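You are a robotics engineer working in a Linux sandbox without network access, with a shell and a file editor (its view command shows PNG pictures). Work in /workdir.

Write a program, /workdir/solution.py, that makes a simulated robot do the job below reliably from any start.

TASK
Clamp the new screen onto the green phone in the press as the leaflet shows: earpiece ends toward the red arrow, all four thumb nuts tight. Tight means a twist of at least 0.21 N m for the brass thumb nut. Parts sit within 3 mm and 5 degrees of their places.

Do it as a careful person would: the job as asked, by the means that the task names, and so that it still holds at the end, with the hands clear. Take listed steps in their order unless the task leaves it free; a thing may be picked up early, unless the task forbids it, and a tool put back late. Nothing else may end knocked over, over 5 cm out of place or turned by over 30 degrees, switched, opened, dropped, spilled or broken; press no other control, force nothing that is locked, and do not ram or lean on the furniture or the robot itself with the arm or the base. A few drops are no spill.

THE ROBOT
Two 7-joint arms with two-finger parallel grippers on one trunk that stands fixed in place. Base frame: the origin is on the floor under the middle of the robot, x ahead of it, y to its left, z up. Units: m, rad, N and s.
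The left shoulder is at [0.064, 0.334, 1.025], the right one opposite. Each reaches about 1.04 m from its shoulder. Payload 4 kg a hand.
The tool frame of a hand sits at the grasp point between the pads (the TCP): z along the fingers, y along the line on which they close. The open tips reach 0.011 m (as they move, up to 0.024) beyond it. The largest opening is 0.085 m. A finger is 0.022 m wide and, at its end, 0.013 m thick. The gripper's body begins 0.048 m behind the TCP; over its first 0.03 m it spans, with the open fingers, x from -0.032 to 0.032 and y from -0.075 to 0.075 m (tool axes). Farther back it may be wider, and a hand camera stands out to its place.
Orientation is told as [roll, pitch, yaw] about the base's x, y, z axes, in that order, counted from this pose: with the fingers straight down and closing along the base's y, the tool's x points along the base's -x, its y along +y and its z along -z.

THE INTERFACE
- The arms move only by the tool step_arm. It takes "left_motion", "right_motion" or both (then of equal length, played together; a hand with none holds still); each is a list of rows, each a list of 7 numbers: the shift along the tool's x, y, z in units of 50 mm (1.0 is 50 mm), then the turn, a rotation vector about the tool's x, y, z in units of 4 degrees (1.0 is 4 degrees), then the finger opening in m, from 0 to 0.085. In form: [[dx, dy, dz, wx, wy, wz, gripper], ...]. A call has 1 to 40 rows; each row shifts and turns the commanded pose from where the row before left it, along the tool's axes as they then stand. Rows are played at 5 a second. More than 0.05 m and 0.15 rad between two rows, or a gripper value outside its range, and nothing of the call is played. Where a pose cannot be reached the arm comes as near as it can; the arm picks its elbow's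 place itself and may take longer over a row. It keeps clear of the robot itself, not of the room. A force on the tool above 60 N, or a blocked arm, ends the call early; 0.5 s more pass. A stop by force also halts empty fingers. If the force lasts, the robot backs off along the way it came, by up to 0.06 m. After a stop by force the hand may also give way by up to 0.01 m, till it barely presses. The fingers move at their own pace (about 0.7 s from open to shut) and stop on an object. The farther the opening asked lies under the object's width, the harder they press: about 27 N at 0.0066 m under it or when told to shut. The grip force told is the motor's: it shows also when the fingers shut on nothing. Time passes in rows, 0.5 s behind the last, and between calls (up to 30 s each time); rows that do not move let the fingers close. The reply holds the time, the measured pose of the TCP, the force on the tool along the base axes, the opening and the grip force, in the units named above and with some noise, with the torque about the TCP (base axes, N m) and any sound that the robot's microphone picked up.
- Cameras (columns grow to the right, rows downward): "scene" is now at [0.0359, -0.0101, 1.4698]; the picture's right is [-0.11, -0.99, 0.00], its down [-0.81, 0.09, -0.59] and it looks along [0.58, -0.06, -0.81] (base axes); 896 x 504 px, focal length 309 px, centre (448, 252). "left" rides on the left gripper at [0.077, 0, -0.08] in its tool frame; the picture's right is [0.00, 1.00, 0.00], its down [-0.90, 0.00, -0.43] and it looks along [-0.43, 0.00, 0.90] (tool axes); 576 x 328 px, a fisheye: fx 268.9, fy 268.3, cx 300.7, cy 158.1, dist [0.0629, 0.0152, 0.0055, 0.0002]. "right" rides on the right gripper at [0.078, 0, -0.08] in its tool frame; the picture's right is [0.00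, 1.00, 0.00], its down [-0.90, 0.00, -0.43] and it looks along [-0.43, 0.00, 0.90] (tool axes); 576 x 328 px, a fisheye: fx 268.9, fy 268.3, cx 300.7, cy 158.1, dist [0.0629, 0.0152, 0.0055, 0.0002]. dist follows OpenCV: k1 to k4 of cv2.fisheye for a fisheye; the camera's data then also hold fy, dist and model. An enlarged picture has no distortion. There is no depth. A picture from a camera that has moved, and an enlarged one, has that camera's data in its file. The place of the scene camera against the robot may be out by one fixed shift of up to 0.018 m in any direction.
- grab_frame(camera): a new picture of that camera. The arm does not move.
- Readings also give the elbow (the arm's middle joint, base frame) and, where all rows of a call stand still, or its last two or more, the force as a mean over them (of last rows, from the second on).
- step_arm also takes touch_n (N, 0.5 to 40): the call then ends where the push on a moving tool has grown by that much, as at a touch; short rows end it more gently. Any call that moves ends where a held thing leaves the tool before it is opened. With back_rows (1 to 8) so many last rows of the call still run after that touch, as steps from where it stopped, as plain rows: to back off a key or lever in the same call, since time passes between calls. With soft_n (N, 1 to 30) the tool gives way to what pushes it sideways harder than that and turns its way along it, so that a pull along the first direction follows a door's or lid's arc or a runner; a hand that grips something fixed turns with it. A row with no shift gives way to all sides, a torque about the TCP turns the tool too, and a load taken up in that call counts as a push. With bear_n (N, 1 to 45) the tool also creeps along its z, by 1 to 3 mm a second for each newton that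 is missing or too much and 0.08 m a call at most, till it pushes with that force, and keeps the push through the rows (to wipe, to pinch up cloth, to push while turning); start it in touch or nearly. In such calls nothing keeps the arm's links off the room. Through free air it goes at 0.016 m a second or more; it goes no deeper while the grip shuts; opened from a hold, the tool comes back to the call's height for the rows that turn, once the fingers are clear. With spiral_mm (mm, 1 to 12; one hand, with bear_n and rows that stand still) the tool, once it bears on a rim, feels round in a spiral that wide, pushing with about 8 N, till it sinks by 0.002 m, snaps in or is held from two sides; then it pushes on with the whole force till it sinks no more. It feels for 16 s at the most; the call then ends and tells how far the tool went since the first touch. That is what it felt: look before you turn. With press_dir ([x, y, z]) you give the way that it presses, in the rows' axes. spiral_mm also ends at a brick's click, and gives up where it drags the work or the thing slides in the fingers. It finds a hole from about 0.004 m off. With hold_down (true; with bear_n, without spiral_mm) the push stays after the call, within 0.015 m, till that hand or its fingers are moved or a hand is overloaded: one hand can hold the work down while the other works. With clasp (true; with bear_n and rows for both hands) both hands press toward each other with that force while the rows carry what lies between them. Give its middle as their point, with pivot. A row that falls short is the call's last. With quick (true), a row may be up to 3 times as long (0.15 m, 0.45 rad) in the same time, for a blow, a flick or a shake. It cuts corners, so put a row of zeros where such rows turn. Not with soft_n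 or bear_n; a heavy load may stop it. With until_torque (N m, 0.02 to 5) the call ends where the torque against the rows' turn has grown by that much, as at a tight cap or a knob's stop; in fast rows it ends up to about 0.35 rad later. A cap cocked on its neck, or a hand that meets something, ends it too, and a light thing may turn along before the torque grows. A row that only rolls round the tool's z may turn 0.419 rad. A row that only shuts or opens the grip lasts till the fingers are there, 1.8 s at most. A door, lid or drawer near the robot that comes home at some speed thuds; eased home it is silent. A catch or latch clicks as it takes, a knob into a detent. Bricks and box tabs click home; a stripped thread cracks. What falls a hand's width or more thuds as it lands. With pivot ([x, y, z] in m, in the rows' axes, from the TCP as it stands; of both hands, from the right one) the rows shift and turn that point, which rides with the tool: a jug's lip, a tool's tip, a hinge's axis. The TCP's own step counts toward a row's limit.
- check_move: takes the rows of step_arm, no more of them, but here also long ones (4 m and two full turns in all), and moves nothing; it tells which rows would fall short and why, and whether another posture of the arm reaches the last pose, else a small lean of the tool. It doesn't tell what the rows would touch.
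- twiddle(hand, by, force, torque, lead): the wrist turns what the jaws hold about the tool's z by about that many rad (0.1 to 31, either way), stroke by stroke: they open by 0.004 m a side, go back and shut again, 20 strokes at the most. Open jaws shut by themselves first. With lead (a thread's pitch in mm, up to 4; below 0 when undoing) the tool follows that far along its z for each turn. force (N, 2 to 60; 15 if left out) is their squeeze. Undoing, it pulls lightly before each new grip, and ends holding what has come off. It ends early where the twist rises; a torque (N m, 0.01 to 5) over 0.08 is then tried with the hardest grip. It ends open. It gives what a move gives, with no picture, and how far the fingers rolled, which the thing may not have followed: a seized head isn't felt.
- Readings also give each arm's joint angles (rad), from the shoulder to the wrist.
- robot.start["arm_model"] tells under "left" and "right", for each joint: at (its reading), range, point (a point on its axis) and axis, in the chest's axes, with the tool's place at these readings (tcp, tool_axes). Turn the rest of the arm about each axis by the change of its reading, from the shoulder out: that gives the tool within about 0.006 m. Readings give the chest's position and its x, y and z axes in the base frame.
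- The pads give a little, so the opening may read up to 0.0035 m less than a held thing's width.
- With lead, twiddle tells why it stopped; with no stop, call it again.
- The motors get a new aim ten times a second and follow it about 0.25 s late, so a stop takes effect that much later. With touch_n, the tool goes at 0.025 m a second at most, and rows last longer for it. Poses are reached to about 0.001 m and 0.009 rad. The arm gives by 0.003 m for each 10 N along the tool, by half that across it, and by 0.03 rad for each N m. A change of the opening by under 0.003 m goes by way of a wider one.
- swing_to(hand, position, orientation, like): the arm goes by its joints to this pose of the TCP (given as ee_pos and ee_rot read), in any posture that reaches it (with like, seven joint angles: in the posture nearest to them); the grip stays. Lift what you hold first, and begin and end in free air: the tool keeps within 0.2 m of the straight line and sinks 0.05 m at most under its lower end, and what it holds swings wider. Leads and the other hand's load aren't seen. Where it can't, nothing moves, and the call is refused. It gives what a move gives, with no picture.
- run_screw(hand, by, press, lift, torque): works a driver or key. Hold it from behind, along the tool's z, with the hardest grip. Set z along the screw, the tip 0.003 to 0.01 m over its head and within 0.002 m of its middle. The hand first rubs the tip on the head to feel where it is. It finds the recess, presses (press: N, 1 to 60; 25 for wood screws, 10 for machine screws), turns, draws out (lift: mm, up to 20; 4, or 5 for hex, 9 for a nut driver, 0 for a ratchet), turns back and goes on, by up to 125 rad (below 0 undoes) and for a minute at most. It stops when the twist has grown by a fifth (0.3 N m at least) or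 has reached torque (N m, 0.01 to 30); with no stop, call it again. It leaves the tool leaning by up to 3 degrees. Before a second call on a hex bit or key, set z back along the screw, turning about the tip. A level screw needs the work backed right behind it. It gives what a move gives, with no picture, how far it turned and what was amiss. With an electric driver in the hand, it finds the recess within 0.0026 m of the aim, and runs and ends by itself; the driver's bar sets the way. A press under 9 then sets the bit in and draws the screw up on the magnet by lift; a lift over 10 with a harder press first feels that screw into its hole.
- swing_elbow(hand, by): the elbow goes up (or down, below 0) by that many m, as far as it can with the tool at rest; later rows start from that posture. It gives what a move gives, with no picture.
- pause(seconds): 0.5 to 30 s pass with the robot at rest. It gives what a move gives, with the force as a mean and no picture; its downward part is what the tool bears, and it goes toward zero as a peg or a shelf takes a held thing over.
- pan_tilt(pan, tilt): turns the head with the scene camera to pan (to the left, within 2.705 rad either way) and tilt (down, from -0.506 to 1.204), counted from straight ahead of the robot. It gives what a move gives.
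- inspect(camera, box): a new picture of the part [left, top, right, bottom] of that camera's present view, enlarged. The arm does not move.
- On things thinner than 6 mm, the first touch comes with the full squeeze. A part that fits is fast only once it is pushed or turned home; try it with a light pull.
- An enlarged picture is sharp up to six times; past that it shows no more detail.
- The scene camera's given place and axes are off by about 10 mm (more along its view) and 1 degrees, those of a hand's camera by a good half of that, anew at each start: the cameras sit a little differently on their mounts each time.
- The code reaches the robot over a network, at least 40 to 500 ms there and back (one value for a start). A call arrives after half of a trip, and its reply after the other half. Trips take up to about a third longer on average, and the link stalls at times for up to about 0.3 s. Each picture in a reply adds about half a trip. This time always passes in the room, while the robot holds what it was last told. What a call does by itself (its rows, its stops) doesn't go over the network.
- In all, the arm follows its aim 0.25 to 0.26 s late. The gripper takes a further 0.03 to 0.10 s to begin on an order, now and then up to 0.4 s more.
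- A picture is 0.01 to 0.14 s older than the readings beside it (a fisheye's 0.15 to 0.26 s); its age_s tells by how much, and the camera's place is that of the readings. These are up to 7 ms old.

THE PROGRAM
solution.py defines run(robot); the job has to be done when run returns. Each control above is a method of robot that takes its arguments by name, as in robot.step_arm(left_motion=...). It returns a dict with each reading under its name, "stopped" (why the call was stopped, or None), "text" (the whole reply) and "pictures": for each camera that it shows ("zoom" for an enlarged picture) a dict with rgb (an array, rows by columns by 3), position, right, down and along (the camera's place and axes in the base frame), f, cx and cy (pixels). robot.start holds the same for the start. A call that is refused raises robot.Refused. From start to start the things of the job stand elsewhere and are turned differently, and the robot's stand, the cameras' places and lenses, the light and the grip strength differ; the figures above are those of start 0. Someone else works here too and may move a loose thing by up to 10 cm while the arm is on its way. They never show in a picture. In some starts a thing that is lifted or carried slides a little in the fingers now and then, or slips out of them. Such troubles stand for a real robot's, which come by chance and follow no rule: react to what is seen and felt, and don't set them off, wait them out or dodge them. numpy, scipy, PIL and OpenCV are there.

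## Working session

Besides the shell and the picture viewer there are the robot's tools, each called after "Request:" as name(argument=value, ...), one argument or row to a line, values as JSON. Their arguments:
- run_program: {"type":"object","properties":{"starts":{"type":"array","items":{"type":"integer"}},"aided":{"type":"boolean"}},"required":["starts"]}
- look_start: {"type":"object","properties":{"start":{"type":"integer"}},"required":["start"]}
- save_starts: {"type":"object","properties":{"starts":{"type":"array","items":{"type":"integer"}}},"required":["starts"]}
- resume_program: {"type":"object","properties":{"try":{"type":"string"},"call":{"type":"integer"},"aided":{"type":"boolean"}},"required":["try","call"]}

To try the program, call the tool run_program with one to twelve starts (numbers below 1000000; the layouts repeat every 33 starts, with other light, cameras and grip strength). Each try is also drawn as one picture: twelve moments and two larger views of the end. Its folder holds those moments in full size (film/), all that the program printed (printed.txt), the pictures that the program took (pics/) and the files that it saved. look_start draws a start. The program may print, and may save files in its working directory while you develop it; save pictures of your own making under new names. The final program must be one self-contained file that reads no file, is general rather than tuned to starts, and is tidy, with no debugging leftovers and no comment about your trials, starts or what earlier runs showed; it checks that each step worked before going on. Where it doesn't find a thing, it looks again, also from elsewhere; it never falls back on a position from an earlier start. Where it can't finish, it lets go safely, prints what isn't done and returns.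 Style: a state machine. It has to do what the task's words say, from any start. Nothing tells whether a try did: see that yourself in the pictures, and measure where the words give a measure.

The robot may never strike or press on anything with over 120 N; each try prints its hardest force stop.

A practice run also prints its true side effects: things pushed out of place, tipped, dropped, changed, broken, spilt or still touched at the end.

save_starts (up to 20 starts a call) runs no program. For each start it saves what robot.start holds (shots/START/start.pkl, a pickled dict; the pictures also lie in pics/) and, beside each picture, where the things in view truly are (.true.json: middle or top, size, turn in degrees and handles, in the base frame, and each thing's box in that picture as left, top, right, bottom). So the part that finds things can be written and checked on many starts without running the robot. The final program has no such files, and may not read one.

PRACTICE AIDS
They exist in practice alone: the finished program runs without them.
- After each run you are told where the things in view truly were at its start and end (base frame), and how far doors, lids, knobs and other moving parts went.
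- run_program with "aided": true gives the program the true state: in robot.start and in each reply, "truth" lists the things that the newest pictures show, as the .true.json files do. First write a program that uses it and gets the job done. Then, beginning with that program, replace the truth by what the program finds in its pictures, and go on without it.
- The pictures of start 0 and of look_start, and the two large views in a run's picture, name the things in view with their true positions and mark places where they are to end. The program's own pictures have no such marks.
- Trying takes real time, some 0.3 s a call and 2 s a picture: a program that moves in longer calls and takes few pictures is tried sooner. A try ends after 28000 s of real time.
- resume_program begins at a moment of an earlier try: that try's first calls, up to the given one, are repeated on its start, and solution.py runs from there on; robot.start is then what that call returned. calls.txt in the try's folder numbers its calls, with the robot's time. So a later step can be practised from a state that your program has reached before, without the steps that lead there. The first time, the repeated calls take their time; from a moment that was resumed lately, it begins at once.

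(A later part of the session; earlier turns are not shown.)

```bash
cd /workdir/dev; cat 30_fit.py 35_kinds.py
```

```text
# ---------------------------------------------------------------- fitting outlines to pictures

class Outline:
    """Points along one contour of a thing, with the way out of it at each.

    The contour encloses more (sign 1) or less (sign -1) of a colour channel than lies round it.
    With `wall`, it is the top rim of a side that deep, whose foot is the edge seen where the side shows.
    A `fine` contour is too small to be looked for from far off; a `rough` one strays that far from its line.
    """

    def __init__(self, points, outward, channel, sign, wall=0.0, fine=False, rough=0.0):
        self.points, self.outward = np.array(points, float), np.array(outward, float)
        self.channel, self.sign, self.wall, self.fine, self.rough = channel, sign, wall, fine, rough

    def seen_from(self, place):
        facing_us = np.sum((place - self.points) * self.outward, axis=1) > 0
        return self.points - np.outer(facing_us * self.wall, UP)


def polygon(vertices, z, margin, spacing=4 * MM):
    """Points on the sides of an anticlockwise polygon, leaving out its corners."""
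    points, outward = [], []
    for a, b in zip(np.array(vertices), np.roll(vertices, -1, axis=0)):
        length, along = np.linalg.norm(b - a), unit(b - a)
        for s in np.linspace(margin, length - margin, max(3, round(length / spacing))):
            points.append([*(a + s * along), z])
            outward.append([along[1], -along[0], 0])
    return points, outward


def rectangle(half_x, half_y, z, margin, centre=(0, 0), spacing=4 * MM):
    signs = np.array([(1, 1), (-1, 1), (-1, -1), (1, -1)])
    return polygon(signs * (half_x, half_y) + centre, z, margin, spacing)


def circles(centres, radius, z, count=14):
    angles = np.arange(count) * 2 * np.pi / count
    ring = np.c_[np.cos(angles), np.sin(angles), np.zeros(count)]
    return np.vstack([radius * ring + (x, y, z) for x, y in centres]), np.vstack([ring] * len(centres))


def edge_normals(view, pose, outline):
    """The contour's points in the base frame, their pixels, the picture's normals there and pixels per metre."""
    world = pose.to_outer(outline.seen_from(pose.to_inner(view.camera.p)))
    outward = outline.outward @ pose.R.T
    pixels = view.project(world)
    tangent = view.project(world + 1e-4 * np.cross(pose.R[:, 2], outward)) - pixels
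    normals = unit(np.c_[tangent[:, 1], -tangent[:, 0]] + 1e-12)
    normals *= np.sign(np.sum(normals * (view.project(world + 1e-4 * outward) - pixels), axis=1, keepdims=True))
    return world, pixels, normals, view.f / np.maximum(view.camera.to_inner(world)[:, 2], 0.01)


def find_edges(view, pose, outline, reach, clear):
    """Where the picture has the contour's edge, within `reach` of where the pose puts it."""
    world, pixels, normals, scale = edge_normals(view, pose, outline)
    span = max(2.5, reach * np.median(scale))
    blur = 1.2 + outline.rough * np.median(scale)
    steps = np.arange(-np.ceil(span) - 1, np.ceil(span) + 1.1, 0.5)
    lines = (pixels[:, None] + steps[:, None] * normals[:, None]).astype(np.float32)
    values = cv2.remap(view.channel(outline.channel), lines, None, cv2.INTER_CUBIC)
    shown = cv2.remap(clear, lines, None, cv2.INTER_NEAREST) > 0
    drop = outline.sign * (values[:, :-2] - values[:, 2:])
    peaks = (drop[:, 1:-1] >= drop[:, :-2]) & (drop[:, 1:-1] > drop[:, 2:]) & shown[:, :-4] & shown[:, 4:]
    merit = peaks * np.maximum(drop[:, 1:-1], 0) * (1 - 0.5 * (steps[2:-2] / (span + 1)) ** 2)
    best, each = merit.argmax(axis=1), np.arange(len(world))
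    before, at, after = drop[each, best], drop[each, best + 1], drop[each, best + 2]
    offsets = steps[best + 2] + 0.25 * (before - after) / np.minimum(before - 2 * at + after, -1e-6)
    visible = shown[:, len(steps) // 2]
    found = visible & (merit[each, best] > 0) & (at > FAINTEST_EDGE[outline.channel])
    return world, normals, offsets, span, blur, found, visible


def fit(things, views, reaches, loose_views=True, loose_mount=False):
    """Moves the things (and a little the views, and the camera's mount) till their outlines lie on the edges seen.

    Each thing's `match` becomes the share of its visible outline that lies on an edge.
    """
    eye = views[0].eye
    size = 6 * (len(things) + len(views) + 1)
    for reach in reaches:
        normal, pull = np.zeros((size, size)), np.zeros(size)
        for t, thing in enumerate(things):
            counts = np.zeros((len(views), 2))
            for v, view in enumerate(views):
                camera, tool = view.camera, view.tool.nudged(view.slack)
                slots = np.r_[6 * t:6 * t + 6, 6 * (len(things) + v):6 * (len(things) + v) + 6, size - 6:size]
                clear = view.clear([cover.hull(1.5 * MM) for cover in thing.covers])
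                for outline in thing.outlines:
                    if outline.fine and reach > 3 * MM:
                        continue
                    world, normals, offsets, span, blur, found, visible = find_edges(view, thing.pose, outline, reach, clear)
                    counts[v] += np.sum(found & (np.abs(offsets) < blur)), visible.sum()
                    world, normals, offsets = world[found], normals[found], offsets[found]
                    inner = camera.to_inner(world)
                    slope = np.c_[normals, -np.sum(normals * inner[:, :2], axis=1) / inner[:, 2]]
                    slope = (slope * view.f / inner[:, 2:]) @ camera.R.T
                    rows = np.c_[slope, np.cross(world - thing.pose.p, slope),
                                 -slope, -np.cross(world - tool.p, slope),
                                 -slope @ tool.R, -np.cross(world - camera.p, slope) @ tool.R]
                    width = span * (0.6 if reach > 3 * MM else 0.3) + blur - 1.2
                    weights = 1 / (1 + (offsets / width) ** 2) ** 2 / width ** 2
                    normal[np.ix_(slots, slots)] += rows.T @ (rows * weights[:, None])
                    pull[slots] += rows.T @ (weights * offsets)
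            thing.matches = counts[:, 0] / np.maximum(counts[:, 1], 20)
            thing.match = counts[:, 0].sum() / max(counts[:, 1].sum(), 20)
        doubts = [thing.doubt for thing in things] + [VIEW_DOUBT if loose_views else FIXED] * len(views)
        doubts.append(MOUNT_DOUBT if loose_mount else FIXED)
        strayed = [thing.expected.step_to(thing.pose) for thing in things]
        strayed += [view.slack * loose_views for view in views] + [LENS.step_to(eye.mount) * loose_mount]
        stiffness = np.concatenate(doubts) ** -2.0
        step = np.linalg.solve(normal + np.diag(stiffness), pull - stiffness * np.concatenate(strayed)).reshape(-1, 6)
        for thing, change in zip(things, step):
            thing.pose = thing.pose.nudged(change)
        for view, change in zip(views, step[len(things):]):
            view.slack = view.slack + change
        eye.mount = eye.mount.nudged(step[-1])


def edge_support(view, pose, outlines, radius):
    """For each shift of the picture up to `radius` pixels, how much of the outlines would lie on edges."""
    support = np.zeros((2 * radius + 1, 2 * radius + 1), np.float32)
    for outline in outlines:
        slopes = view.slopes(outline.channel, radius)
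        _, pixels, normals, _ = edge_normals(view, pose, outline)
        for (u, v), normal in zip(np.round(pixels).astype(int), -outline.sign * normals):
            if 0 <= u < view.rgb.shape[1] and 0 <= v < view.rgb.shape[0]:
                support += slopes[v:v + 2 * radius + 1, u:u + 2 * radius + 1] @ normal.astype(np.float32)
    return support


def search(thing, view, within, lifts=(0.0,), yaws=(0.0,)):
    """Puts the thing at the level shift, lift (along the line of sight) and yaw that suit the picture best."""
    camera = view.camera
    depth = camera.to_inner(thing.pose.p)[2]
    radius = int(within * view.f / depth)
    sight = unit(camera.p - thing.pose.p)
    best = (-np.inf, thing.pose)
    for lift in lifts:
        for yaw in yaws:
            pose = Pose(thing.pose.p + lift * sight, turn("z", yaw) @ thing.pose.R)
            support = edge_support(view, pose, thing.outlines, radius)
            v, u = np.unravel_index(support.argmax(), support.shape)
            if support[v, u] > best[0]:
                pixel = view.project(pose.p) + (u - radius, v - radius)
                best = (support[v, u], Pose(view.on_level(pixel, pose.p[2]), pose.R))
    thing.pose = best[1]
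    return best[0]


def locate(thing, view, others=()):
    """Fits the thing to a close picture where it is expected; failing that, round there and round other poses."""
    start, fits = thing.expected, []
    for reaches in (CLOSE_FIT[4:], CLOSE_FIT):
        thing.pose = start
        fit([thing], [view], reaches, loose_views=False)
        fits.append((thing.match + 0.1, thing.match, thing.pose))
    best = max(fits, key=lambda trial: trial[0])
    for pose in [start, *others]:
        if best[1] > 0.8:
            break
        thing.pose = pose
        search(thing, view, 20 * MM, lifts=np.array([-5, 0, 5]) * MM, yaws=(-6, 0, 6) if thing.kind.alike else (0,))
        thing.expected = thing.pose
        fit([thing], [view], CLOSE_FIT, loose_views=False)
        if thing.match > best[0]:
            best = (thing.match, thing.match, thing.pose)
    _, thing.match, thing.pose = best


CLOSE_FIT = np.array([5, 4, 3, 3, 2, 1.5, 1, 1]) * MM
FIXED = np.full(6, 1e-8)
VIEW_DOUBT = np.array([0.35 * MM] * 3 + [0.0008] * 3)
MOUNT_DOUBT = np.array([5 * MM, 5 * MM, 9 * MM] + [0.012] * 3)

# ---------------------------------------------------------------- the things of the job

def four(x, y):
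    return [(x, y), (-x, -y), (x, -y), (-x, y)]


class Hold:
    """Where fingers take a part, in mm: its width there, how far off its middle they may be, the top of
    the faces that they press on, how high their tips should be, and the least of those faces that will do."""

    def __init__(self, width, offset, top, tips, least):
        self.width, self.offset, self.top, self.tips, self.least = np.array([width, offset, top, tips, least]) * MM


class Kind:
    """What one sort of thing is like, in its own frame: the origin under its middle, x along it, z up.

    blocks:  its shape, as boxes (x, y, half length, half width, top), the whole footprint first.
    patches: its looks from above, as (colour class, weight, x, y, half length, half width, rim);
             with a rim, the patch is the band of that width round the box.
    alike:   the turn, in degrees, after which it looks the same (0: it is round).
    hold:    how a loose one is gripped; lean: how far, in rad, it is apt to lie out of level.
    """

    def __init__(self, name, blocks, patches, outlines, alike, hold=None, lean=1e-5):
        self.name, self.outlines, self.alike, self.hold, self.lean = name, outlines, alike, hold, lean
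        self.blocks = np.array(blocks, float) * MM
        self.patches = [(colour, weight, *(np.array(box) * MM)) for colour, weight, *box in patches]
        self.half, self.height = self.blocks[0, 2:4], self.blocks[:, 4].max()


PRESS_FLOOR = 12 * MM
STUDS = np.array(four(56, 48)) * MM
STUD_TOP = PRESS_FLOOR + 36.6 * MM

PRESS = Kind(
    "press",
    [(0, 0, 94, 65, 12)] + [(x, y, 7, 7, 32) for x, y in four(56, 48)] + [(x, y, 4, 4, 49) for x, y in four(56, 48)]
    + [(x, y, 3, 10, 27) for x, y in four(64, 26)] + [(x, y, 10, 3, 27) for x, y in four(57, 33)],
    [("dark", 0.4, 0, 0, 92, 63, 0), ("grey", 0.6, 0, 0, 92, 63, 0), ("red", 0.2, 78, 0, 5, 8, 0),
     ("grey", -0.7, 0, 0, 102, 73, 15)],
    [Outline(*rectangle(0.0945, 0.0656, PRESS_FLOOR, 0.008, spacing=0.008), "warm", -1, wall=PRESS_FLOOR),
     Outline(*circles(four(0.084, 0.055), 0.00323, PRESS_FLOOR + 0.001), "light", 1, fine=True),
     Outline(*polygon([(0.0892, 0), (0.073, 0.01317), (0.073, -0.01317)], PRESS_FLOOR, 0.002), "red", 1, fine=True),
     Outline(*rectangle(0.0056, 0.0351, PRESS_FLOOR, 0.0015, (-0.08105, 0), 0.005), "light", 1, fine=True),
     Outline(*circles(STUDS, 0.007, PRESS_FLOOR + 0.020), "light", 1, fine=True),
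     Outline(*circles(STUDS, 0.003, STUD_TOP, 8), "light", 1, fine=True)],
    alike=360)

RACK = Kind(
    "rack",
    [(0, 0, 148, 90, 3)] + [(x, y, 3.5, 23, 11) for x, y in four(34, 46) + four(114, 46)],
    [("blue", 1.3, 0, 0, 148, 90, 0), ("blue", -2.0, 0, 0, 150, 92, 20)],
    [Outline(*rectangle(0.1478, 0.0898, 0.003, 0.008, spacing=0.010), "blue", 1, wall=0.003)],
    alike=180)

PAD = Kind(
    "pad",
    [(0, 0, 60.5, 29.5, 5)],
    [("orange", 1.0, 0, 0, 58, 27, 0), ("orange", -0.6, 0, 0, 64, 33, 10)],
    [Outline(*rectangle(0.0605, 0.0295, 0.0047, 0.005), "red", 1, wall=0.0035)],
    alike=180, hold=Hold(59, 24, 5, -0.2, 1.5), lean=0.15)

PHONE = Kind(
    "phone",
    [(0, 0, 60.5, 29.5, 9)],
    [("pale", 0.4, 41, 0, 14, 24, 0), ("pale", 0.2, -47, 10, 9, 14, 0), ("pale", -0.4, -5, 0, 24, 17, 0),
     ("grey", 0.3, -5, 0, 28, 25, 0), ("orange", 0.15, -42, -13, 5, 6, 0), ("pale", -0.6, 0, 0, 64, 33, 10)],
    [Outline(*rectangle(0.05843, 0.02745, 0.0078, 0.005, spacing=0.006), "light", 1),
     Outline(*rectangle(0.02894, 0.02116, 0.0077, 0.002, (-0.00486, 0)), "light", -1),
     Outline(*rectangle(0.0060, 0.0073, 0.0077, 0.0015, (-0.04224, -0.0132)), "warm", 1, fine=True),
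     Outline(*circles([(0.05196, -0.0159)], 0.002, 0.0078, 8), "light", -1, fine=True)],
    alike=360, hold=Hold(59, 24, 9, 1.5, 2.5), lean=0.15)

SCREEN = Kind(
    "screen",
    [(0, 0, 58.8, 27.9, 3.2)],
    [("pale", 0.3, 52, 0, 6, 25, 0), ("pale", 0.3, -52, 0, 6, 25, 0), ("dark", 0.4, 0, 0, 42, 22, 0),
     ("grey", 0.2, 0, 0, 56, 26, 0), ("pale", -0.6, 0, 0, 62, 31, 10)],
    [Outline(*rectangle(0.05827, 0.02774, 0.0032, 0.005, spacing=0.006), "light", 1, wall=0.0003),
     Outline(*rectangle(0.04531, 0.02533, 0.0032, 0.002, (-0.0004, 0), 0.005), "light", -1),
     Outline(*rectangle(0.00132, 0.00775, 0.0032, 0.001, (0.05154, 0), 0.002), "light", -1, fine=True),
     Outline(*circles([(0.05154, -0.016)], 0.0016, 0.0032, 8), "light", -1, fine=True)],
    alike=360, hold=Hold(55.8, 24, 3.2, -0.5, 0.9), lean=0.15)

PLATE = Kind(
    "plate",
    [(0, 0, 70, 61, 7), (0, 0, 26, 9, 34)],
    [("dark", 0.6, 0, 0, 23, 6, 0), ("dark", -0.8, 0, 0, 36, 22, 12), ("glass", 0.5, 0, 0, 36, 22, 34),
     ("glass", -0.3, 0, 0, 74, 65, 10)],
    [Outline(*rectangle(0.0701, 0.0611, 0.007, 0.004, spacing=0.006), "untinted", -1, wall=0.007),
     Outline(*rectangle(0.02577, 0.0088, 0.0317, 0.004, spacing=0.003), "light", -1, wall=0.024),
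     Outline(*circles(STUDS, 0.0048, 0.0), "untinted", 1, wall=-0.007, fine=True)],
    alike=180, hold=Hold(17.5, 0, 32, 11, 12), lean=0.05)

NUT = Kind(
    "nut",
    [(0, 0, 14, 14, 15)],
    [("brass", 1.1, 0, 0, 4, 4, 7), ("brass", -1.0, 0, 0, 19, 19, 7)],
    [Outline(*circles([(0, 0)], 0.0135, 0.0152, 40), "warm", 1, wall=0.010, rough=0.0005),
     Outline(*circles([(0, 0)], 0.0039, 0.0152, 20), "light", -1, fine=True)],
    alike=0, hold=Hold(27.5, 0, 15, 3, 6), lean=0.02)


class Thing:
    """One thing of some kind, where it was last seen."""

    def __init__(self, kind, pose):
        self.kind, self.outlines = kind, kind.outlines
        self.match, self.matches = 0.0, []
        self.covers = []
        self.inspected = False
        self.twist = 0.0
        self.expect(pose)

    def expect(self, pose, shift=0.05, lift=None, lean=None, yaw=0.3):
        """Starts the next fit from this pose, trusting it to about these amounts."""
        self.pose = self.expected = pose
        lift = lift or (0.0003 + 0.06 * self.kind.lean)
        lean = lean or self.kind.lean
        self.doubt = np.array([shift, shift, lift, lean, lean, yaw if self.kind.alike else 1e-5])

    def pin(self):
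        """Holds it where it is in the fits to come."""
        self.expected, self.doubt = self.pose, FIXED

    def footprint(self, z=0.0, margin=0.0, spacing=0.01):
        """Points all over it at this height of its own."""
        x, y = (np.linspace(-h - margin, h + margin, 2 + int(2 * h / spacing)) for h in self.kind.half)
        return self.pose.to_outer(corners(x, y, [z]))

    def offset_from(self, place):
        """The step from the place to it, leaving out turns after which it looks the same."""
        period = self.kind.alike or 1e-6
        alike = period * np.round(wrap(self.pose.yaw - place.yaw) / period)
        return Pose(place.p, place.R @ turn("z", alike)).step_to(self.pose)

    def hull(self, margin=0.0):
        x, y = ((-h - margin, h + margin) for h in self.kind.half)
        return self.pose.to_outer(corners(x, y, (0, self.kind.height)))
```

```bash
cd /workdir/dev; cat 40_survey.py 45_bench.py
```

```text
# ---------------------------------------------------------------- finding things on the bench

class Chart:
    """A level grid over the bench."""
    LOW, HIGH = np.array([0.20, -0.80]), np.array([1.05, 0.40])

    def __init__(self, cell):
        self.cell = cell
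        self.x, self.y = (np.arange(low, high, cell) for low, high in zip(self.LOW, self.HIGH))
        self.shape = len(self.x), len(self.y)

    def points(self, z):
        return corners(self.x, self.y, [z]).reshape(*self.shape, 3)

    def index(self, points):
        cells = np.round((np.asarray(points)[..., :2] - self.LOW) / self.cell).astype(int)
        return np.clip(cells[..., 0], 0, self.shape[0] - 1), np.clip(cells[..., 1], 0, self.shape[1] - 1)

    def region(self, points):
        mask = np.zeros(self.shape, np.uint8)
        cells = (points[:, 1::-1] - self.LOW[::-1]) / self.cell
        cv2.fillConvexPoly(mask, cv2.convexHull(np.round(16 * cells).astype(np.int32)), 1, shift=4)
        return mask > 0


COARSE, FINE = Chart(2.5 * MM), Chart(1 * MM)


def ramp(values, none, full):
    return np.clip((values - none) / (full - none), 0, 1)


def balance(view, level):
    """Sets the camera's gains by the bench, the commonest strong warm colour in the picture."""
    view.eye.gain = np.ones(3)
    colours, seen = view.from_above(COARSE.points(level))
    colours = colours[seen & (colours.min(axis=2) > 15)]
    tints = np.log(colours[:, [0, 2]] / colours[:, 1:2])
    counts, reds, blues = np.histogram2d(*tints.T, bins=80, range=[(-0.8, 0.8), (-1.1, 0.5)])
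    counts = cv2.GaussianBlur(counts, (0, 0), 1.0)
    peaks = np.argwhere((counts == cv2.dilate(counts, np.ones((5, 5)))) & (counts > 0.25 * counts.max()))
    red, blue = min(peaks, key=lambda peak: peak[1] - 0.3 * peak[0])
    bench = np.abs(tints - (reds[red] + 0.01, blues[blue] + 0.01)).max(axis=1) < 0.04
    view.eye.gain = BENCH_COLOUR / np.median(colours[bench], axis=0)


def colour_classes(views, level):
    """Maps of how much each spot of the bench looks orange, blue, brass and so on."""
    maps, seen = [], []
    for view in views:
        colours, shown = view.from_above(COARSE.points(level + 6 * MM))
        logs = np.log((cv2.blur(colours, (2, 2), anchor=(0, 0)) + 4) / (BENCH_COLOUR + 4)).astype(np.float32)
        red, blue, light = logs[..., 0] - logs[..., 1], logs[..., 2] - logs[..., 1], logs[..., 1]
        grey = ramp(blue, 0.12, 0.24) * ramp(red, -0.5, -0.35) * ramp(red, 0.25, 0.1)
        maps.append({
            "orange": ramp(red, 0.12, 0.26) * ramp(blue, 0.05, -0.1),
            "blue": ramp(red, -0.3, -0.5) * ramp(blue, 0.2, 0.4),
            "red": ramp(red, 0.3, 0.5) * ramp(blue, -0.1, 0.1),
            "brass": ramp(blue, -0.15, -0.45) * ramp(red, 0.6, 0.45),
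            "glass": ramp(blue, 0.04, 0.11) * ramp(red, -0.45, -0.3) * ramp(light, -0.7, -0.5),
            "grey": grey,
            "pale": grey * ramp(light, -0.1, 0.15),
            "dark": grey * ramp(light, -0.1, -0.35),
            "bench": ramp(np.hypot(red, blue), 0.14, 0.09) * ramp(light, -0.9, -0.7),
            "light": light,
        })
        seen.append(shown)
    classes = {"seen": np.any(seen, axis=0)}
    for name in maps[0]:
        layers = np.array([layer[name] for layer in maps]) * seen
        mean = layers.sum(axis=0) / np.maximum(np.sum(seen, axis=0), 1)
        classes[name] = (layers.max(axis=0) if name in ("brass", "bench") else mean).astype(np.float32)
    return classes


def likely_places(kind, classes, level, count):
    """The best few (likeness, pose) for this kind of thing."""
    reach = int(np.hypot(*kind.half) / COARSE.cell) + 12
    offsets = corners(*[np.arange(-reach, reach + 1) * COARSE.cell] * 2, [0]).reshape(2 * reach + 1, -1, 3)
    yaws = np.arange(0, max(kind.alike, 1), 7.5)
    likeness = np.zeros((len(yaws), *COARSE.shape), np.float32)
    for layer, yaw in zip(likeness, yaws):
        inner, kernels = offsets @ turn("z", yaw), {}
        for colour, weight, x, y, half_x, half_y, rim in kind.patches:
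            beyond = np.maximum(np.abs(inner[..., 0] - x) - half_x, np.abs(inner[..., 1] - y) - half_y)
            patch = ramp(beyond - rim, 1 * MM, -1 * MM) - (rim > 0) * ramp(beyond, 1 * MM, -1 * MM)
            kernels[colour] = kernels.get(colour, 0) + weight * patch / patch.sum()
        for colour, kernel in kernels.items():
            layer += cv2.filter2D(classes[colour], -1, kernel.astype(np.float32), borderType=cv2.BORDER_CONSTANT)
    best, places = likeness.max(axis=0), []
    for _ in range(count):
        i, j = np.unravel_index(best.argmax(), best.shape)
        pose = Pose([COARSE.x[i], COARSE.y[j], level], turn("z", yaws[likeness[:, i, j].argmax()]))
        places.append((float(best[i, j]), pose))
        cv2.circle(best, (int(j), int(i)), int(1.5 * kind.half[1] / COARSE.cell), -1.0, -1)
    return places


def identify(kind, pose, views):
    """The thing of this kind near this pose, lying whichever way round suits the pictures best."""
    views = [view for view in views if view.shows(Thing(kind, pose).footprint()).mean() > 0.7]
    tries = []
    for yaw in (0, 180) if kind.alike == 360 else (0,):
        thing = Thing(kind, Pose(pose.p, pose.R @ turn("z", yaw)))
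        if views:
            fit([thing], views, np.array([8, 8, 6, 6, 4, 4, 3, 3, 2, 2]) * MM, loose_views=False)
        tries.append(thing)
    return max(tries, key=lambda thing: thing.match)


def fixture_in(view, kind, near):
    """The press or the rack as one picture alone shows it, with the camera where it is now believed to sit."""
    fixture = Thing(kind, near)
    search(fixture, view, 35 * MM, lifts=np.arange(-24, 25, 4) * MM, yaws=(-2, -1, 0, 1, 2))
    fixture.expect(fixture.pose, lift=0.02, lean=0.02)
    fit([fixture], [view], CLOSE_FIT[2:], loose_views=False)
    return fixture


def calibrate(fixture, views):
    """Finds the camera's mount, and the fixture as far as it is in doubt, from several pictures of it."""
    eye = views[0].eye
    sightings = [(view, fixture_in(view, fixture.kind, fixture.pose)) for view in views]
    sightings = [(view.tool, view.camera.inverse() @ seen.pose) for view, seen in sightings if seen.match > 0.5]
    if len(sightings) < 2:
        return False

    def misfit(x):
        mount, pose = LENS.nudged(x[:6]), fixture.expected.nudged(x[6:] * fixture.doubt)
        gaps = [pose.step_to(tool @ mount @ seen) / ([MM] * 3 + [0.01] * 3) for tool, seen in sightings]
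        return np.concatenate([*gaps, x[:6] / MOUNT_DOUBT, x[6:]])

    x = least_squares(misfit, np.zeros(12), loss="soft_l1").x
    eye.mount, fixture.pose = LENS.nudged(x[:6]), fixture.expected.nudged(x[6:] * fixture.doubt)
    fit([fixture], views, np.array([3, 2, 2, 1.5, 1, 1, 1]) * MM, loose_mount=True)
    return np.sum(fixture.matches > 0.55) >= max(2, len(views) - 1)

# ---------------------------------------------------------------- what is known of the bench

LEAFLET_ORDER = [PAD, PHONE, SCREEN, PAD, PLATE, NUT, NUT, NUT, NUT]
RISE = {PAD: 5 * MM, PHONE: 7 * MM, SCREEN: 3.2 * MM, PLATE: 7 * MM}    # from a part's seat to the next one's
NUT_SEAT = PRESS_FLOOR + sum(RISE[kind] for kind in LEAFLET_ORDER if kind is not NUT)


class Relief:
    """The heights of all that stands on the bench, for testing where a hand can be."""

    def __init__(self, bench, without=()):
        self.heights = (bench.level + bench.clutter).astype(np.float32)
        for thing in bench.things():
            if not any(thing is other for other in without):
                for x, y, half_x, half_y, top in thing.kind.blocks:
                    self.add_face(thing.pose.to_outer(corners((x - half_x, x + half_x), (y - half_y, y + half_y), [top])),
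                                  thing.pose.R[:, 2])
        self.widened = {}

    def add_face(self, face, normal):
        i, j = np.nonzero(FINE.region(face))
        z = face[0, 2] - ((FINE.x[i] - face[0, 0]) * normal[0] + (FINE.y[j] - face[0, 1]) * normal[1]) / normal[2]
        self.heights[i, j] = np.maximum(self.heights[i, j], z)

    def under(self, points):
        return self.heights[FINE.index(points)]

    def depth(self, points, margin=1):
        """How deep the deepest of these points lies in things made `margin` mm wider (below 0: how clear)."""
        if margin not in self.widened:
            disc = cv2.getStructuringElement(cv2.MORPH_ELLIPSE, (2 * margin + 1, 2 * margin + 1))
            self.widened[margin] = cv2.dilate(self.heights, disc)
        return np.max(self.widened[margin][FINE.index(points)] - points[..., 2], axis=-1)

    def flat_spots(self, half_x, half_y):
        """The middles of all level patches of this size."""
        window = np.ones((2 * int(half_x / FINE.cell) + 1, 2 * int(half_y / FINE.cell) + 1))
        top, bottom = cv2.dilate(self.heights, window), cv2.erode(self.heights, window)
        i, j = 5 * np.array(np.nonzero(((top - bottom < 0.5 * MM) & (top > 0.0) & (top < 2.0))[::5, ::5]))
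        return np.c_[FINE.x[i], FINE.y[j], top[i, j]]


class Bench:
    """The press, the rack, the loose parts, those already put in, and all else that is in the way."""

    def __init__(self, press):
        self.press, self.rack = press, None
        self.loose, self.stack = [], []
        self.wall = -np.inf
        self.margin = 1         # mm that the fingers keep from other things; more after a grasp has failed
        self.clutter = np.zeros(FINE.shape)

    @property
    def level(self):
        return self.press.pose.p[2]

    def things(self):
        return [self.press, *filter(None, [self.rack]), *self.stack, *self.loose]

    def seat(self):
        """Where the next part of the leaflet belongs; for a nut, where it meets its stud."""
        kind = LEAFLET_ORDER[len(self.stack)]
        if kind is SCREEN:
            return self.stack[-1].pose @ Pose(RISE[PHONE] * UP)
        if kind is NUT:
            return self.press.pose @ Pose([*STUDS[sum(part.kind is NUT for part in self.stack)], STUD_TOP])
        return self.press.pose @ Pose((PRESS_FLOOR + sum(RISE[part.kind] for part in self.stack)) * UP)

    def in_the_way(self, part):
        """The loose parts that lie on this one, or where it and the fingers are to go."""
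        room = {PLATE: (0.073, 0.063), NUT: (0.0, 0.0)}.get(part.kind, (0.066, 0.048))

        def overlaps(other, pose, half):
            return np.any(np.all(np.abs(pose.to_inner(other.footprint(spacing=0.004))[:, :2]) < half, axis=1))

        return [other for other in self.loose if other is not part and (
            overlaps(other, self.press.pose, room)
            or overlaps(other, part.pose, part.kind.half - 3 * MM) and other.pose.p[2] > part.pose.p[2])]

    def survey(self, views):
        classes = colour_classes(views, self.level)
        if not self.rack:
            likeness, pose = likely_places(RACK, classes, self.level, 1)[0]
            self.rack = identify(RACK, pose, views) if likeness > 0.5 else None
        self.loose, self.clutter = [], np.zeros(FINE.shape)
        wanted = LEAFLET_ORDER[len(self.stack):]
        self.loose = [thing for kind in dict.fromkeys(wanted)
                      for thing in self.find(kind, wanted.count(kind), classes, views)]
        self.chart_clutter(classes)

    def find(self, kind, count, classes, views):
        relief, found = Relief(self), []
        for likeness, pose in likely_places(kind, classes, self.level, LEAFLET_ORDER.count(kind) + 3):
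            if likeness < 0.5 or sum(score > 1.3 for score, _ in found) >= count:
                break
            pose.p[2] = np.median(relief.under(Thing(kind, pose).footprint())) + 0.02 * kind.lean
            thing = identify(kind, pose, views)
            known = [other for other in self.stack + [other for _, other in found] if other.kind is kind]
            if all(np.linalg.norm(thing.pose.p - other.pose.p) > 0.012 for other in known):
                found.append((0.5 * likeness + thing.match, thing))
        return [thing for score, thing in sorted(found, key=lambda pair: -pair[0]) if score > 1.05][:count]

    def chart_clutter(self, classes):
        """Finds the side wall, the bench's near edge, the leaflets at the back and whatever else lies about."""
        row, column = COARSE.index(self.press.pose.p)
        across = np.median(classes["light"][row - 50:row + 70], axis=0)
        crease = cv2.blur(across[None], (17, 1))[0] - across
        seen = cv2.erode(classes["seen"][row].astype(np.uint8)[None], np.ones((1, 21)))[0]
        crease = (crease * seen)[:column - 45]
        self.wall = COARSE.y[crease.argmax()] if crease.max() > 0.08 else -np.inf
        bare = classes["bench"] * ramp(classes["light"], -0.5, -0.2)
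        along = bare[:row - 35, COARSE.y > self.wall].mean(axis=1)
        edge = COARSE.x[2 + np.argmax(along[4:] - along[:-4])]

        odd = classes["bench"] < 0.3
        odd[(COARSE.x < edge + 0.01)[:, None] | (COARSE.y < self.wall + 0.02)] = False
        for thing in self.things():
            odd[COARSE.region(thing.hull(margin=0.008 + 0.2 * thing.kind.height))] = False
        odd = cv2.morphologyEx(odd.astype(np.uint8), cv2.MORPH_OPEN, np.ones((6, 6)))
        behind = (COARSE.x - COARSE.x[row])[:, None] * classes["seen"] * odd
        labels = cv2.connectedComponents((behind > 0.12).astype(np.uint8))[1]
        standing = np.isin(labels, labels[behind > 0.26])
        heights = np.where(np.logical_or.accumulate(standing, axis=0), 0.28, 0.025 * odd)
        self.clutter = heights[COARSE.index(FINE.points(0))]
        self.clutter[FINE.x < edge] = -2.0
        self.clutter[:, FINE.y < self.wall] = 2.0
```

```bash
cd /workdir/dev; cat 50_arm.py 55_plan.py
```

```text
# ---------------------------------------------------------------- the arms

UPPER_ARM, FOREARM, HAND_LENGTH = 0.4208, 0.3144, 0.3095
WIDE = 0.085
ELBOW_ROOM = 0.10


def facing(yaw, pitch=0.0, roll=0.0):
    """Tool axes: fingers down and the camera behind them (toward the robot) at yaw 0."""
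    return turn("z", yaw) @ turn("y", pitch) @ turn("x", roll) @ DOWNWARD


class Chain:
    """The joints of one arm, for choosing postures with the elbow up."""

    def __init__(self, model, chest):
        self.at = np.array(model["at"])
        self.points = np.array(model["point"]) + chest
        self.axes = unit(np.array(model["axis"], float))
        self.limits = np.array(model["range"])
        self.tool = Pose(np.array(model["tcp"]) + chest, np.array(model["tool_axes"]).T)
        self.shoulder = np.r_[self.points[0, :2], self.points[1, 2]]

    def forward(self, angles):
        frame, points, axes = Pose(), [], []
        turns = spin(self.axes * (angles - self.at)[:, None])
        for point, axis, R in zip(self.points, self.axes, turns):
            points.append(frame.to_outer(point))
            axes.append(frame.R @ axis)
            frame = frame @ Pose(point - R @ point, R)
        return frame @ self.tool, np.array(points), np.array(axes)

    def solve(self, goal, seed, swivel):
        angles = np.array(seed, float)
        for _ in range(60):
            tool, points, axes = self.forward(angles)
            error = np.r_[tool.step_to(goal), swivel - angles[2]]
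            if np.abs(error).max() < 5e-4:
                return angles
            jacobian = np.vstack([np.cross(axes, tool.p - points).T, axes.T, np.eye(7)[2]])
            step = jacobian.T @ np.linalg.solve(jacobian @ jacobian.T + 1e-4 * np.eye(7), error)
            angles += step * min(1.0, 0.5 / np.abs(step).max())
        return None

    def stretch(self, p, R):
        """The share of the arm's full length that these tool poses take."""
        return np.linalg.norm(p - HAND_LENGTH * R[..., 2] - self.shoulder, axis=-1) / (UPPER_ARM + FOREARM)

    def posture(self, goals, wall=-np.inf):
        """Joint angles for the first goal from which the others follow, the elbow off the wall; or None."""
        toward = goals[0].p - self.shoulder
        seed = [np.arctan2(toward[1], toward[0]) * self.axes[0, 2], 0.6, 0, 1.3, 0, 1.2, 0]
        for swivel in (0.0, 0.35, -0.35, 0.7, -0.7):
            path = [self.solve(goals[0], seed, swivel)]
            if path[0] is None:
                return None
            path[0][6] = np.radians(wrap(np.degrees(path[0][6])))
            for goal in goals[1:]:
                if path[-1] is not None:
                    path.append(self.solve(goal, path[-1], swivel))
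            if (path[-1] is not None and self.forward(path[0])[1][3, 1] > wall + ELBOW_ROOM
                    and np.all((path > self.limits[:, 0] + 0.1) & (path < self.limits[:, 1] - 0.1))):
                return path[0]
        return None


class Arm:
    """One arm, its gripper and its camera. It keeps track of the commanded pose."""

    def __init__(self, robot, name):
        self.robot, self.name = robot, name
        self.reply = robot.start
        self.chain = Chain(robot.start["arm_model"][name], np.array(robot.start["chest position"]))
        self.lens = robot.start["pictures"][name]
        self.eye = Eye()
        self.aim = self.measured
        self.opening = WIDE

    def reading(self, what):
        return self.reply[f"{self.name}_{what}"]

    @property
    def measured(self):
        return Pose(self.reading("ee_pos"), Rotation.from_euler("xyz", self.reading("ee_rot")).as_matrix() @ DOWNWARD)

    @property
    def joints(self):
        return np.array(self.reading("joint angles"))

    @property
    def width(self):
        return self.reading("gripper_width")

    def rows(self, start, goal, pace):
        step = start.step_to(goal)
        count = int(max(1, np.ceil(np.linalg.norm(step[:3]) / pace), np.ceil(np.linalg.norm(step[3:]) / 0.12)))
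        rows = []
        for i in range(count):
            R = start.nudged(step * i / count).R
            rows.append([*(R.T @ step[:3] / count / 0.05), *(np.degrees(R.T @ step[3:] / count) / 4), self.opening])
        return rows

    def play(self, rows, **options):
        rows = [[float(value) for value in row] for row in rows]
        for first in range(0, len(rows), 40):
            self.reply = self.robot.step_arm(**{f"{self.name}_motion": rows[first:first + 40]}, **options)
            if self.reply["stopped"]:
                return False
        return True

    def still(self, count):
        return [[0, 0, 0, 0, 0, 0, self.opening]] * count

    def move(self, *goals, pace=0.04, rest=1, **options):
        """Straight lines through the goals. Tells whether the last one was reached."""
        lines = list(zip([self.aim, *goals], goals))
        rows = [row for start, goal in lines for row in self.rows(start, goal, pace)]
        arrived = self.play(rows + self.still(rest), **options) and "out of reach" not in self.reply["text"]
        self.aim = goals[-1] if arrived else self.stopped_on(lines)
        return arrived

    def stopped_on(self, lines):
        """The commanded pose after a stop: it lies on the lines, as far along as the tool got."""
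        lever = np.array([1, 1, 1, 0.1, 0.1, 0.1])
        aim, least = self.measured, 4 * MM
        for start, goal in lines:
            line, gone = start.step_to(goal) * lever, start.step_to(self.measured) * lever
            along = line * np.clip(gone @ line / max(line @ line, 1e-12), 0, 1)
            if np.linalg.norm(gone - along) <= least:
                aim, least = start.nudged(along / lever), np.linalg.norm(gone - along)
        return aim

    def bear(self, *goals, force):
        """Goes through the goals while pressing straight down."""
        self.move(*goals, pace=0.003, bear_n=force, press_dir=(self.aim.R.T @ -UP).tolist())
        self.aim = self.aim.shifted((self.measured.p[2] - self.aim.p[2]) * UP)

    def twiddle(self, by, lead, torque):
        """Screws down what lies between the fingers. Tells the twist at which it stopped (0: it did not)."""
        self.reply = self.robot.twiddle(hand=self.name, by=float(by), lead=lead / MM, torque=torque)
        self.aim, self.opening = self.measured, min(self.width, WIDE)
        why = self.reply["stopped"] or ""
        told = re.search(r"about (\d+\.\d+) N m", why)
        return torque if "torque asked for" in why else float(told.group(1)) if told else 0.0

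    def swing(self, goal, like=None):
        like = self.chain.posture([goal]) if like is None else like
        if like is None:
            return False
        angles = Rotation.from_matrix(goal.R @ DOWNWARD).as_euler("xyz")
        try:
            self.reply = self.robot.swing_to(hand=self.name, position=goal.p.tolist(),
                                             orientation=angles.tolist(), like=like.tolist())
        except self.robot.Refused:
            return False
        self.aim = self.measured if self.reply["stopped"] else goal
        return not self.reply["stopped"]

    def grip(self, opening):
        self.opening = opening
        self.play(self.still(1))

    def look(self, points):
        """An enlarged picture that takes in these points."""
        inner = (self.aim @ self.eye.mount).to_inner(points)
        across = np.hypot(inner[:, 0], inner[:, 1])
        angle = np.arctan2(across, inner[:, 2])
        bent = angle * np.polyval([*self.lens["dist"][::-1], 1.0], angle ** 2)
        pixels = inner[:, :2] * (self.lens["f"] * bent / np.maximum(across, 1e-9))[:, None]
        pixels += (self.lens["cx"], self.lens["cy"])
        height, width = self.lens["rgb"].shape[:2]
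        low = np.clip(pixels.min(0), 0, (width - 40, height - 40))
        high = np.clip(pixels.max(0), low + 40, (width, height))
        return self.enlarge([*low, *high])

    def enlarge(self, box):
        picture = self.robot.inspect(camera=self.name, box=[int(v) for v in box])["pictures"]["zoom"]
        axes = Rotation.from_matrix(np.array([picture["right"], picture["down"], picture["along"]]).T).as_matrix()
        by_camera = Pose(picture["position"], axes) @ LENS.inverse()
        tool = by_camera.nudged(by_camera.step_to(self.measured) / 2)
        tool = tool.shifted(0.4 * (self.aim.p - tool.p))
        return View(picture, tool, self.eye, self.width)


def viewpoint(target, distance, R, below=0.0):
    """The tool pose with axes R whose camera has the target this far ahead (and `below` rad down)."""
    camera = R @ LENS.R
    place = np.array(target) - distance * (camera @ (0, np.sin(below), np.cos(below)))
    return Pose(place - R @ LENS.p, R)


# ---------------------------------------------------------------- choosing grasps and ways

CRUISE = 0.068          # finger tips and loads travel this high over the bench, above the studs
GIVE = 1.0 * MM         # finger tips may be aimed this far into what a part lies on
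ROOMY = 10              # mm that the rest of the hand keeps from things
FULL_STRETCH = 0.988


def finger_points(opening):
    """Points on the outside of the two fingers' ends, in the tool frame, for one or many openings."""
    side = np.vstack([corners(np.linspace(-11, 11, 5), (0, 4, 8, 12), [0])]
                     + [corners(np.linspace(-half, half, 5), [thick], [-back])
                        for back, half, thick in ((8, 11, 13), (20, 12, 15), (31, 14, 17))]) * MM
    opening = np.asarray(opening)[..., None]
    side = side + np.stack([0 * opening, opening / 2, tip_reach(opening)], axis=-1)
    return np.concatenate([side, side * (1, -1, 1)], axis=-2)


def hand_points():
    """Points on the knuckles, the gripper's body, the camera and the wrist, in the tool frame."""
    knuckles = corners((-16, 0, 16), (-62, -45, 45, 62), [-24])
    body = corners((-26, -9, 9, 26), np.linspace(-68, 68, 8), [-46])
    camera = corners((45, 62, 79, 96), (-20, 0, 20), (-62, -105))
    wrist = [circles([(0, 0)], radius, z, 12)[0] for radius, z in ((36, -90), (44, -150), (46, -230), (50, -330))]
    return np.vstack([knuckles, body, camera, *wrist]) * MM


HAND = hand_points()


def carried(p, R, points):
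    """Points given in many frames at once, in the base frame."""
    return p[:, None] + points @ R.transpose(0, 2, 1)


def over(pose, lowest, height):
    """The pose lifted straight up till a point now at `lowest` is at `height`."""
    return pose.shifted(max(height - lowest, 0.02) * UP)


class Grasp:
    """A way to get a part to a goal: the arm, its tool in the part's frame and the opening to come down with.

    With `slides`, the part is not gripped but drawn along under the finger tips.
    """

    def __init__(self, arm, tool, opening, goal, cost=0.0, slides=False):
        self.arm, self.tool, self.opening, self.goal, self.cost, self.slides = arm, tool, opening, goal, cost, slides

    def at(self, pose):
        return pose @ self.tool

    def hover(self, pose, level):
        tool = self.at(pose)
        return over(tool, tool.to_outer(finger_points(self.opening))[:, 2].min(), level + CRUISE)


def ways_to_hold(part, relief, margin):
    """All tool poses in the part's frame in which the fingers get enough of it, with their openings and costs."""
    kind, hold = part.kind, part.kind.hold
    slab = hold.offset > 0
    options = np.array(np.meshgrid(
        (0, 180) if kind.alike else np.arange(0, 360, 15),
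        (0, -10, 10, -18, 18) if slab else [0],
        (0, -6, 6, -12, 12, -18, 18, -25, 25, -32, 32),
        (0, -1.5, 1.5, -3, 3, -5, 5) if slab else (0, -6, 6, -12, 12),
        np.unique(np.linspace(-hold.offset, hold.offset, 7)),
        (2 * MM, 3.5 * MM) if slab else (3 * MM, 6 * MM))).reshape(6, -1)
    yaw, skew, pitch, roll, offset, gap = options
    R = Rotation.from_euler("ZYX", np.c_[yaw + skew, pitch, roll], degrees=True).as_matrix() @ DOWNWARD
    first_touch = hold.width / np.cos(np.radians(skew)) + 0.022 * np.tan(np.radians(np.abs(skew)))
    opening = first_touch + 2 * gap
    p = -tip_reach(hold.width) * R[:, :, 2]
    p[:, 0] += offset
    p[:, 2] += hold.tips + 0.011 * np.abs(R[:, 2, 0]) - hold.width / 2 * np.abs(R[:, 2, 1])

    world_R = part.pose.R @ R
    fingers = np.concatenate([finger_points(opening), finger_points(np.full_like(opening, hold.width))], axis=1)
    fingers = carried(part.pose.to_outer(p), world_R, fingers)
    lift = np.maximum(relief.depth(fingers, margin) - GIVE, 0)
    cramped = ramp(relief.depth(fingers, margin + 2) - GIVE - lift, 1 * MM, 5 * MM)
    p[:, 2] += lift
    bite = hold.top - hold.tips - lift - tip_reach(hold.width) + tip_reach(first_touch)
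    free = relief.depth(carried(part.pose.to_outer(p), world_R, HAND), ROOMY) < -4 * MM

    fussy = 4 if kind is SCREEN else 1
    cost = (6 * (1 - bite / (hold.top - hold.tips)) ** 2 + 0.5 * fussy * (pitch / 15) ** 2 + 0.4 * (roll / (2 + 4 * (not slab))) ** 2
            + fussy * (skew / 10) ** 2 + 0.5 * (offset / 0.02) ** 2 + 0.5 * (gap == gap.min()) + 1.5 * cramped)
    good = free & (bite >= hold.least)
    return p[good], R[good], opening[good], cost[good]


def half_turn(tool, about):
    """Tool poses along half a turn clockwise round the upright through a point."""
    return [Pose(about, turn("z", -angle)) @ tool.shifted(-about) for angle in range(0, 181, 6)]


def on_stud(kind, goal, level):
    return kind is NUT and goal.p[2] > level + NUT_SEAT


def onward(kind, tool, goal, level):
    """The tool poses that follow on one another once a part is over its goal."""
    return half_turn(tool, goal.p)[::15] if on_stud(kind, goal, level) else [tool]


def plan_grasp(arms, part, goals, bench, worst=np.inf, without=()):
    """The best grasp that takes the part to one of the goals, given as (pose, extra cost); or None."""
    relief = Relief(bench, without=[part, *without])
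    if relief.depth(part.footprint(part.kind.blocks[0, 4], margin=-3 * MM) + 1.5 * MM * UP) > 0:
        return None
    p, R, opening, cost = ways_to_hold(part, relief, bench.margin)
    fingers, choices = finger_points(opening), []

    def unease(arm, pose):
        world_p, world_R = pose.to_outer(p) + 0.05 * UP, pose.R @ R
        stretch = arm.chain.stretch(world_p, world_R)
        return np.where(stretch < FULL_STRETCH, ramp(stretch, 0.96, 1.0) + 0.1 * (1 - world_R[:, 0, 0]), np.inf)

    for goal, extra in goals:
        world_p, world_R = goal.to_outer(p), goal.R @ R
        fits = ((cost < worst) & (relief.depth(carried(world_p, world_R, fingers)) < 4 * MM)
                & (relief.depth(carried(world_p, world_R, HAND), ROOMY) < -4 * MM))
        if on_stud(part.kind, goal, bench.level):
            fits &= R[:, 2, 2] < -0.9999
        for arm in arms:
            other_hand = (arm.name == "left") * (1 if extra or part.kind in (PAD, PHONE) else 6)
            total = np.where(fits, cost + extra + other_hand + unease(arm, part.pose) + unease(arm, goal), np.inf)
            choices += [Grasp(arm, Pose(p[i], R[i]), opening[i], goal, total[i])
                        for i in np.argsort(total)[:12] if np.isfinite(total[i])]
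    for grasp in sorted(choices, key=lambda grasp: grasp.cost):
        paths = ([grasp.hover(part.pose, bench.level), grasp.at(part.pose)],
                 [grasp.hover(grasp.goal, bench.level), *onward(part.kind, grasp.at(grasp.goal), grasp.goal, bench.level)])
        if all(grasp.arm.chain.posture(path, bench.wall) is not None for path in paths):
            return grasp
    return None


def plan_slide(arms, part, shift, bench):
    """A way to draw the part along by this level shift with the finger tips on its top; or None."""
    relief, goal = Relief(bench, without=[part]), part.pose.shifted(shift)
    opening = 0.025 if part.kind.hold.offset else 0.004
    top = min(part.kind.height, part.kind.hold.top)
    for pitch in (0, 12, -12, 25, -25):
        for arm in arms:
            for yaw in sorted(range(0, 360, 45), key=lambda yaw: abs(wrap(part.pose.yaw + yaw - arm.aim.yaw - 180))):
                R = facing(yaw, pitch)
                tool = Pose((top + 0.011 * abs(R[2, 0])) * UP - tip_reach(opening) * R[:, 2], R)
                grasp = Grasp(arm, tool, opening, goal, slides=True)
                path = [grasp.hover(part.pose, bench.level), grasp.at(part.pose), grasp.at(goal)]
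                if (all(relief.depth(pose.to_outer(HAND), ROOMY) < -4 * MM
                        and relief.depth(pose.to_outer(finger_points(opening))) < 0 for pose in path)
                        and arm.chain.posture(path, bench.wall) is not None):
                    return grasp
    return None


def plan_making_room(arms, part, goals, bench, worst):
    """The shortest slide after which the part can be gripped; or None."""
    relief = Relief(bench, without=[part])
    underside = part.footprint(margin=-2 * MM, spacing=0.003)
    for distance in (0.015, 0.03, 0.05, 0.08):
        for angle in range(0, 360, 45):
            shift = distance * turn("z", part.pose.yaw + angle)[:, 0]
            swept = np.vstack([underside + share * shift for share in np.linspace(0, 1, 9)])
            moved = Thing(part.kind, part.pose.shifted(shift))
            if (relief.depth(swept) < max(relief.depth(underside), 0) + 1.5 * MM
                    and relief.under(moved.footprint()).min() > bench.level - MM
                    and plan_grasp(arms, moved, goals, bench, worst, without=[part])):
                slide = plan_slide(arms, part, shift, bench)
                if slide:
                    return slide
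    return None


def spare_places(part, bench):
    """A few level places near the press where the part may be put down and easily taken again."""
    relief, press = Relief(bench, without=[part]), bench.press.pose
    half_x, half_y = part.kind.half
    places = []
    for yaw, room in ((0, (half_x + 0.01, half_y + 0.018)), (90, (half_y + 0.018, half_x + 0.01))):
        places += [Pose(p, turn("z", yaw)) for p in relief.flat_spots(*room) if p[2] < bench.level + 5 * MM]
    if bench.rack and part.kind.hold.offset:
        slots = [bench.rack.pose @ Pose([x, y, RACK.height]) for x, y in four(0.074, 0.046)]
        places += [slot for slot in slots if relief.depth(Thing(part.kind, slot).footprint(margin=0.012, spacing=0.005)) < MM]
    chosen = []
    for place in sorted(places, key=lambda place: np.linalg.norm(place.p - press.p + (0.05, 0, 0))):
        if len(chosen) < 4 and all(np.linalg.norm(place.p - other.p) > 0.05 for other in chosen + [part.pose]):
            chosen.append(place)
    return [(Pose(place.p, place.R @ turn("z", yaw)), 3 + 4 * np.linalg.norm(place.p - press.p))
            for place in chosen for yaw in (0, 180)]


def way_is_clear(arm, postures, load, relief, wall):
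    """Whether the hand, its load and the elbow clear everything while the joints turn from posture to posture."""
    fine = np.vstack([finger_points(arm.opening), load])
    for first, last in zip(postures, postures[1:]):
        depths = []
        for share in np.linspace(0, 1, 25):
            tool, joints, _ = arm.chain.forward(first + share * (last - first))
            depths.append(max(relief.depth(tool.to_outer(np.vstack([HAND, fine])), ROOMY),
                              wall + ELBOW_ROOM - 0.03 - joints[3, 1]))
        leaving, arriving = np.minimum.accumulate(depths), np.minimum.accumulate(depths[::-1])[::-1]
        if np.any(depths > np.maximum(np.maximum(leaving, np.minimum(arriving, 0)) + 1.5 * MM, -0.012)):
            return False
    return True
```

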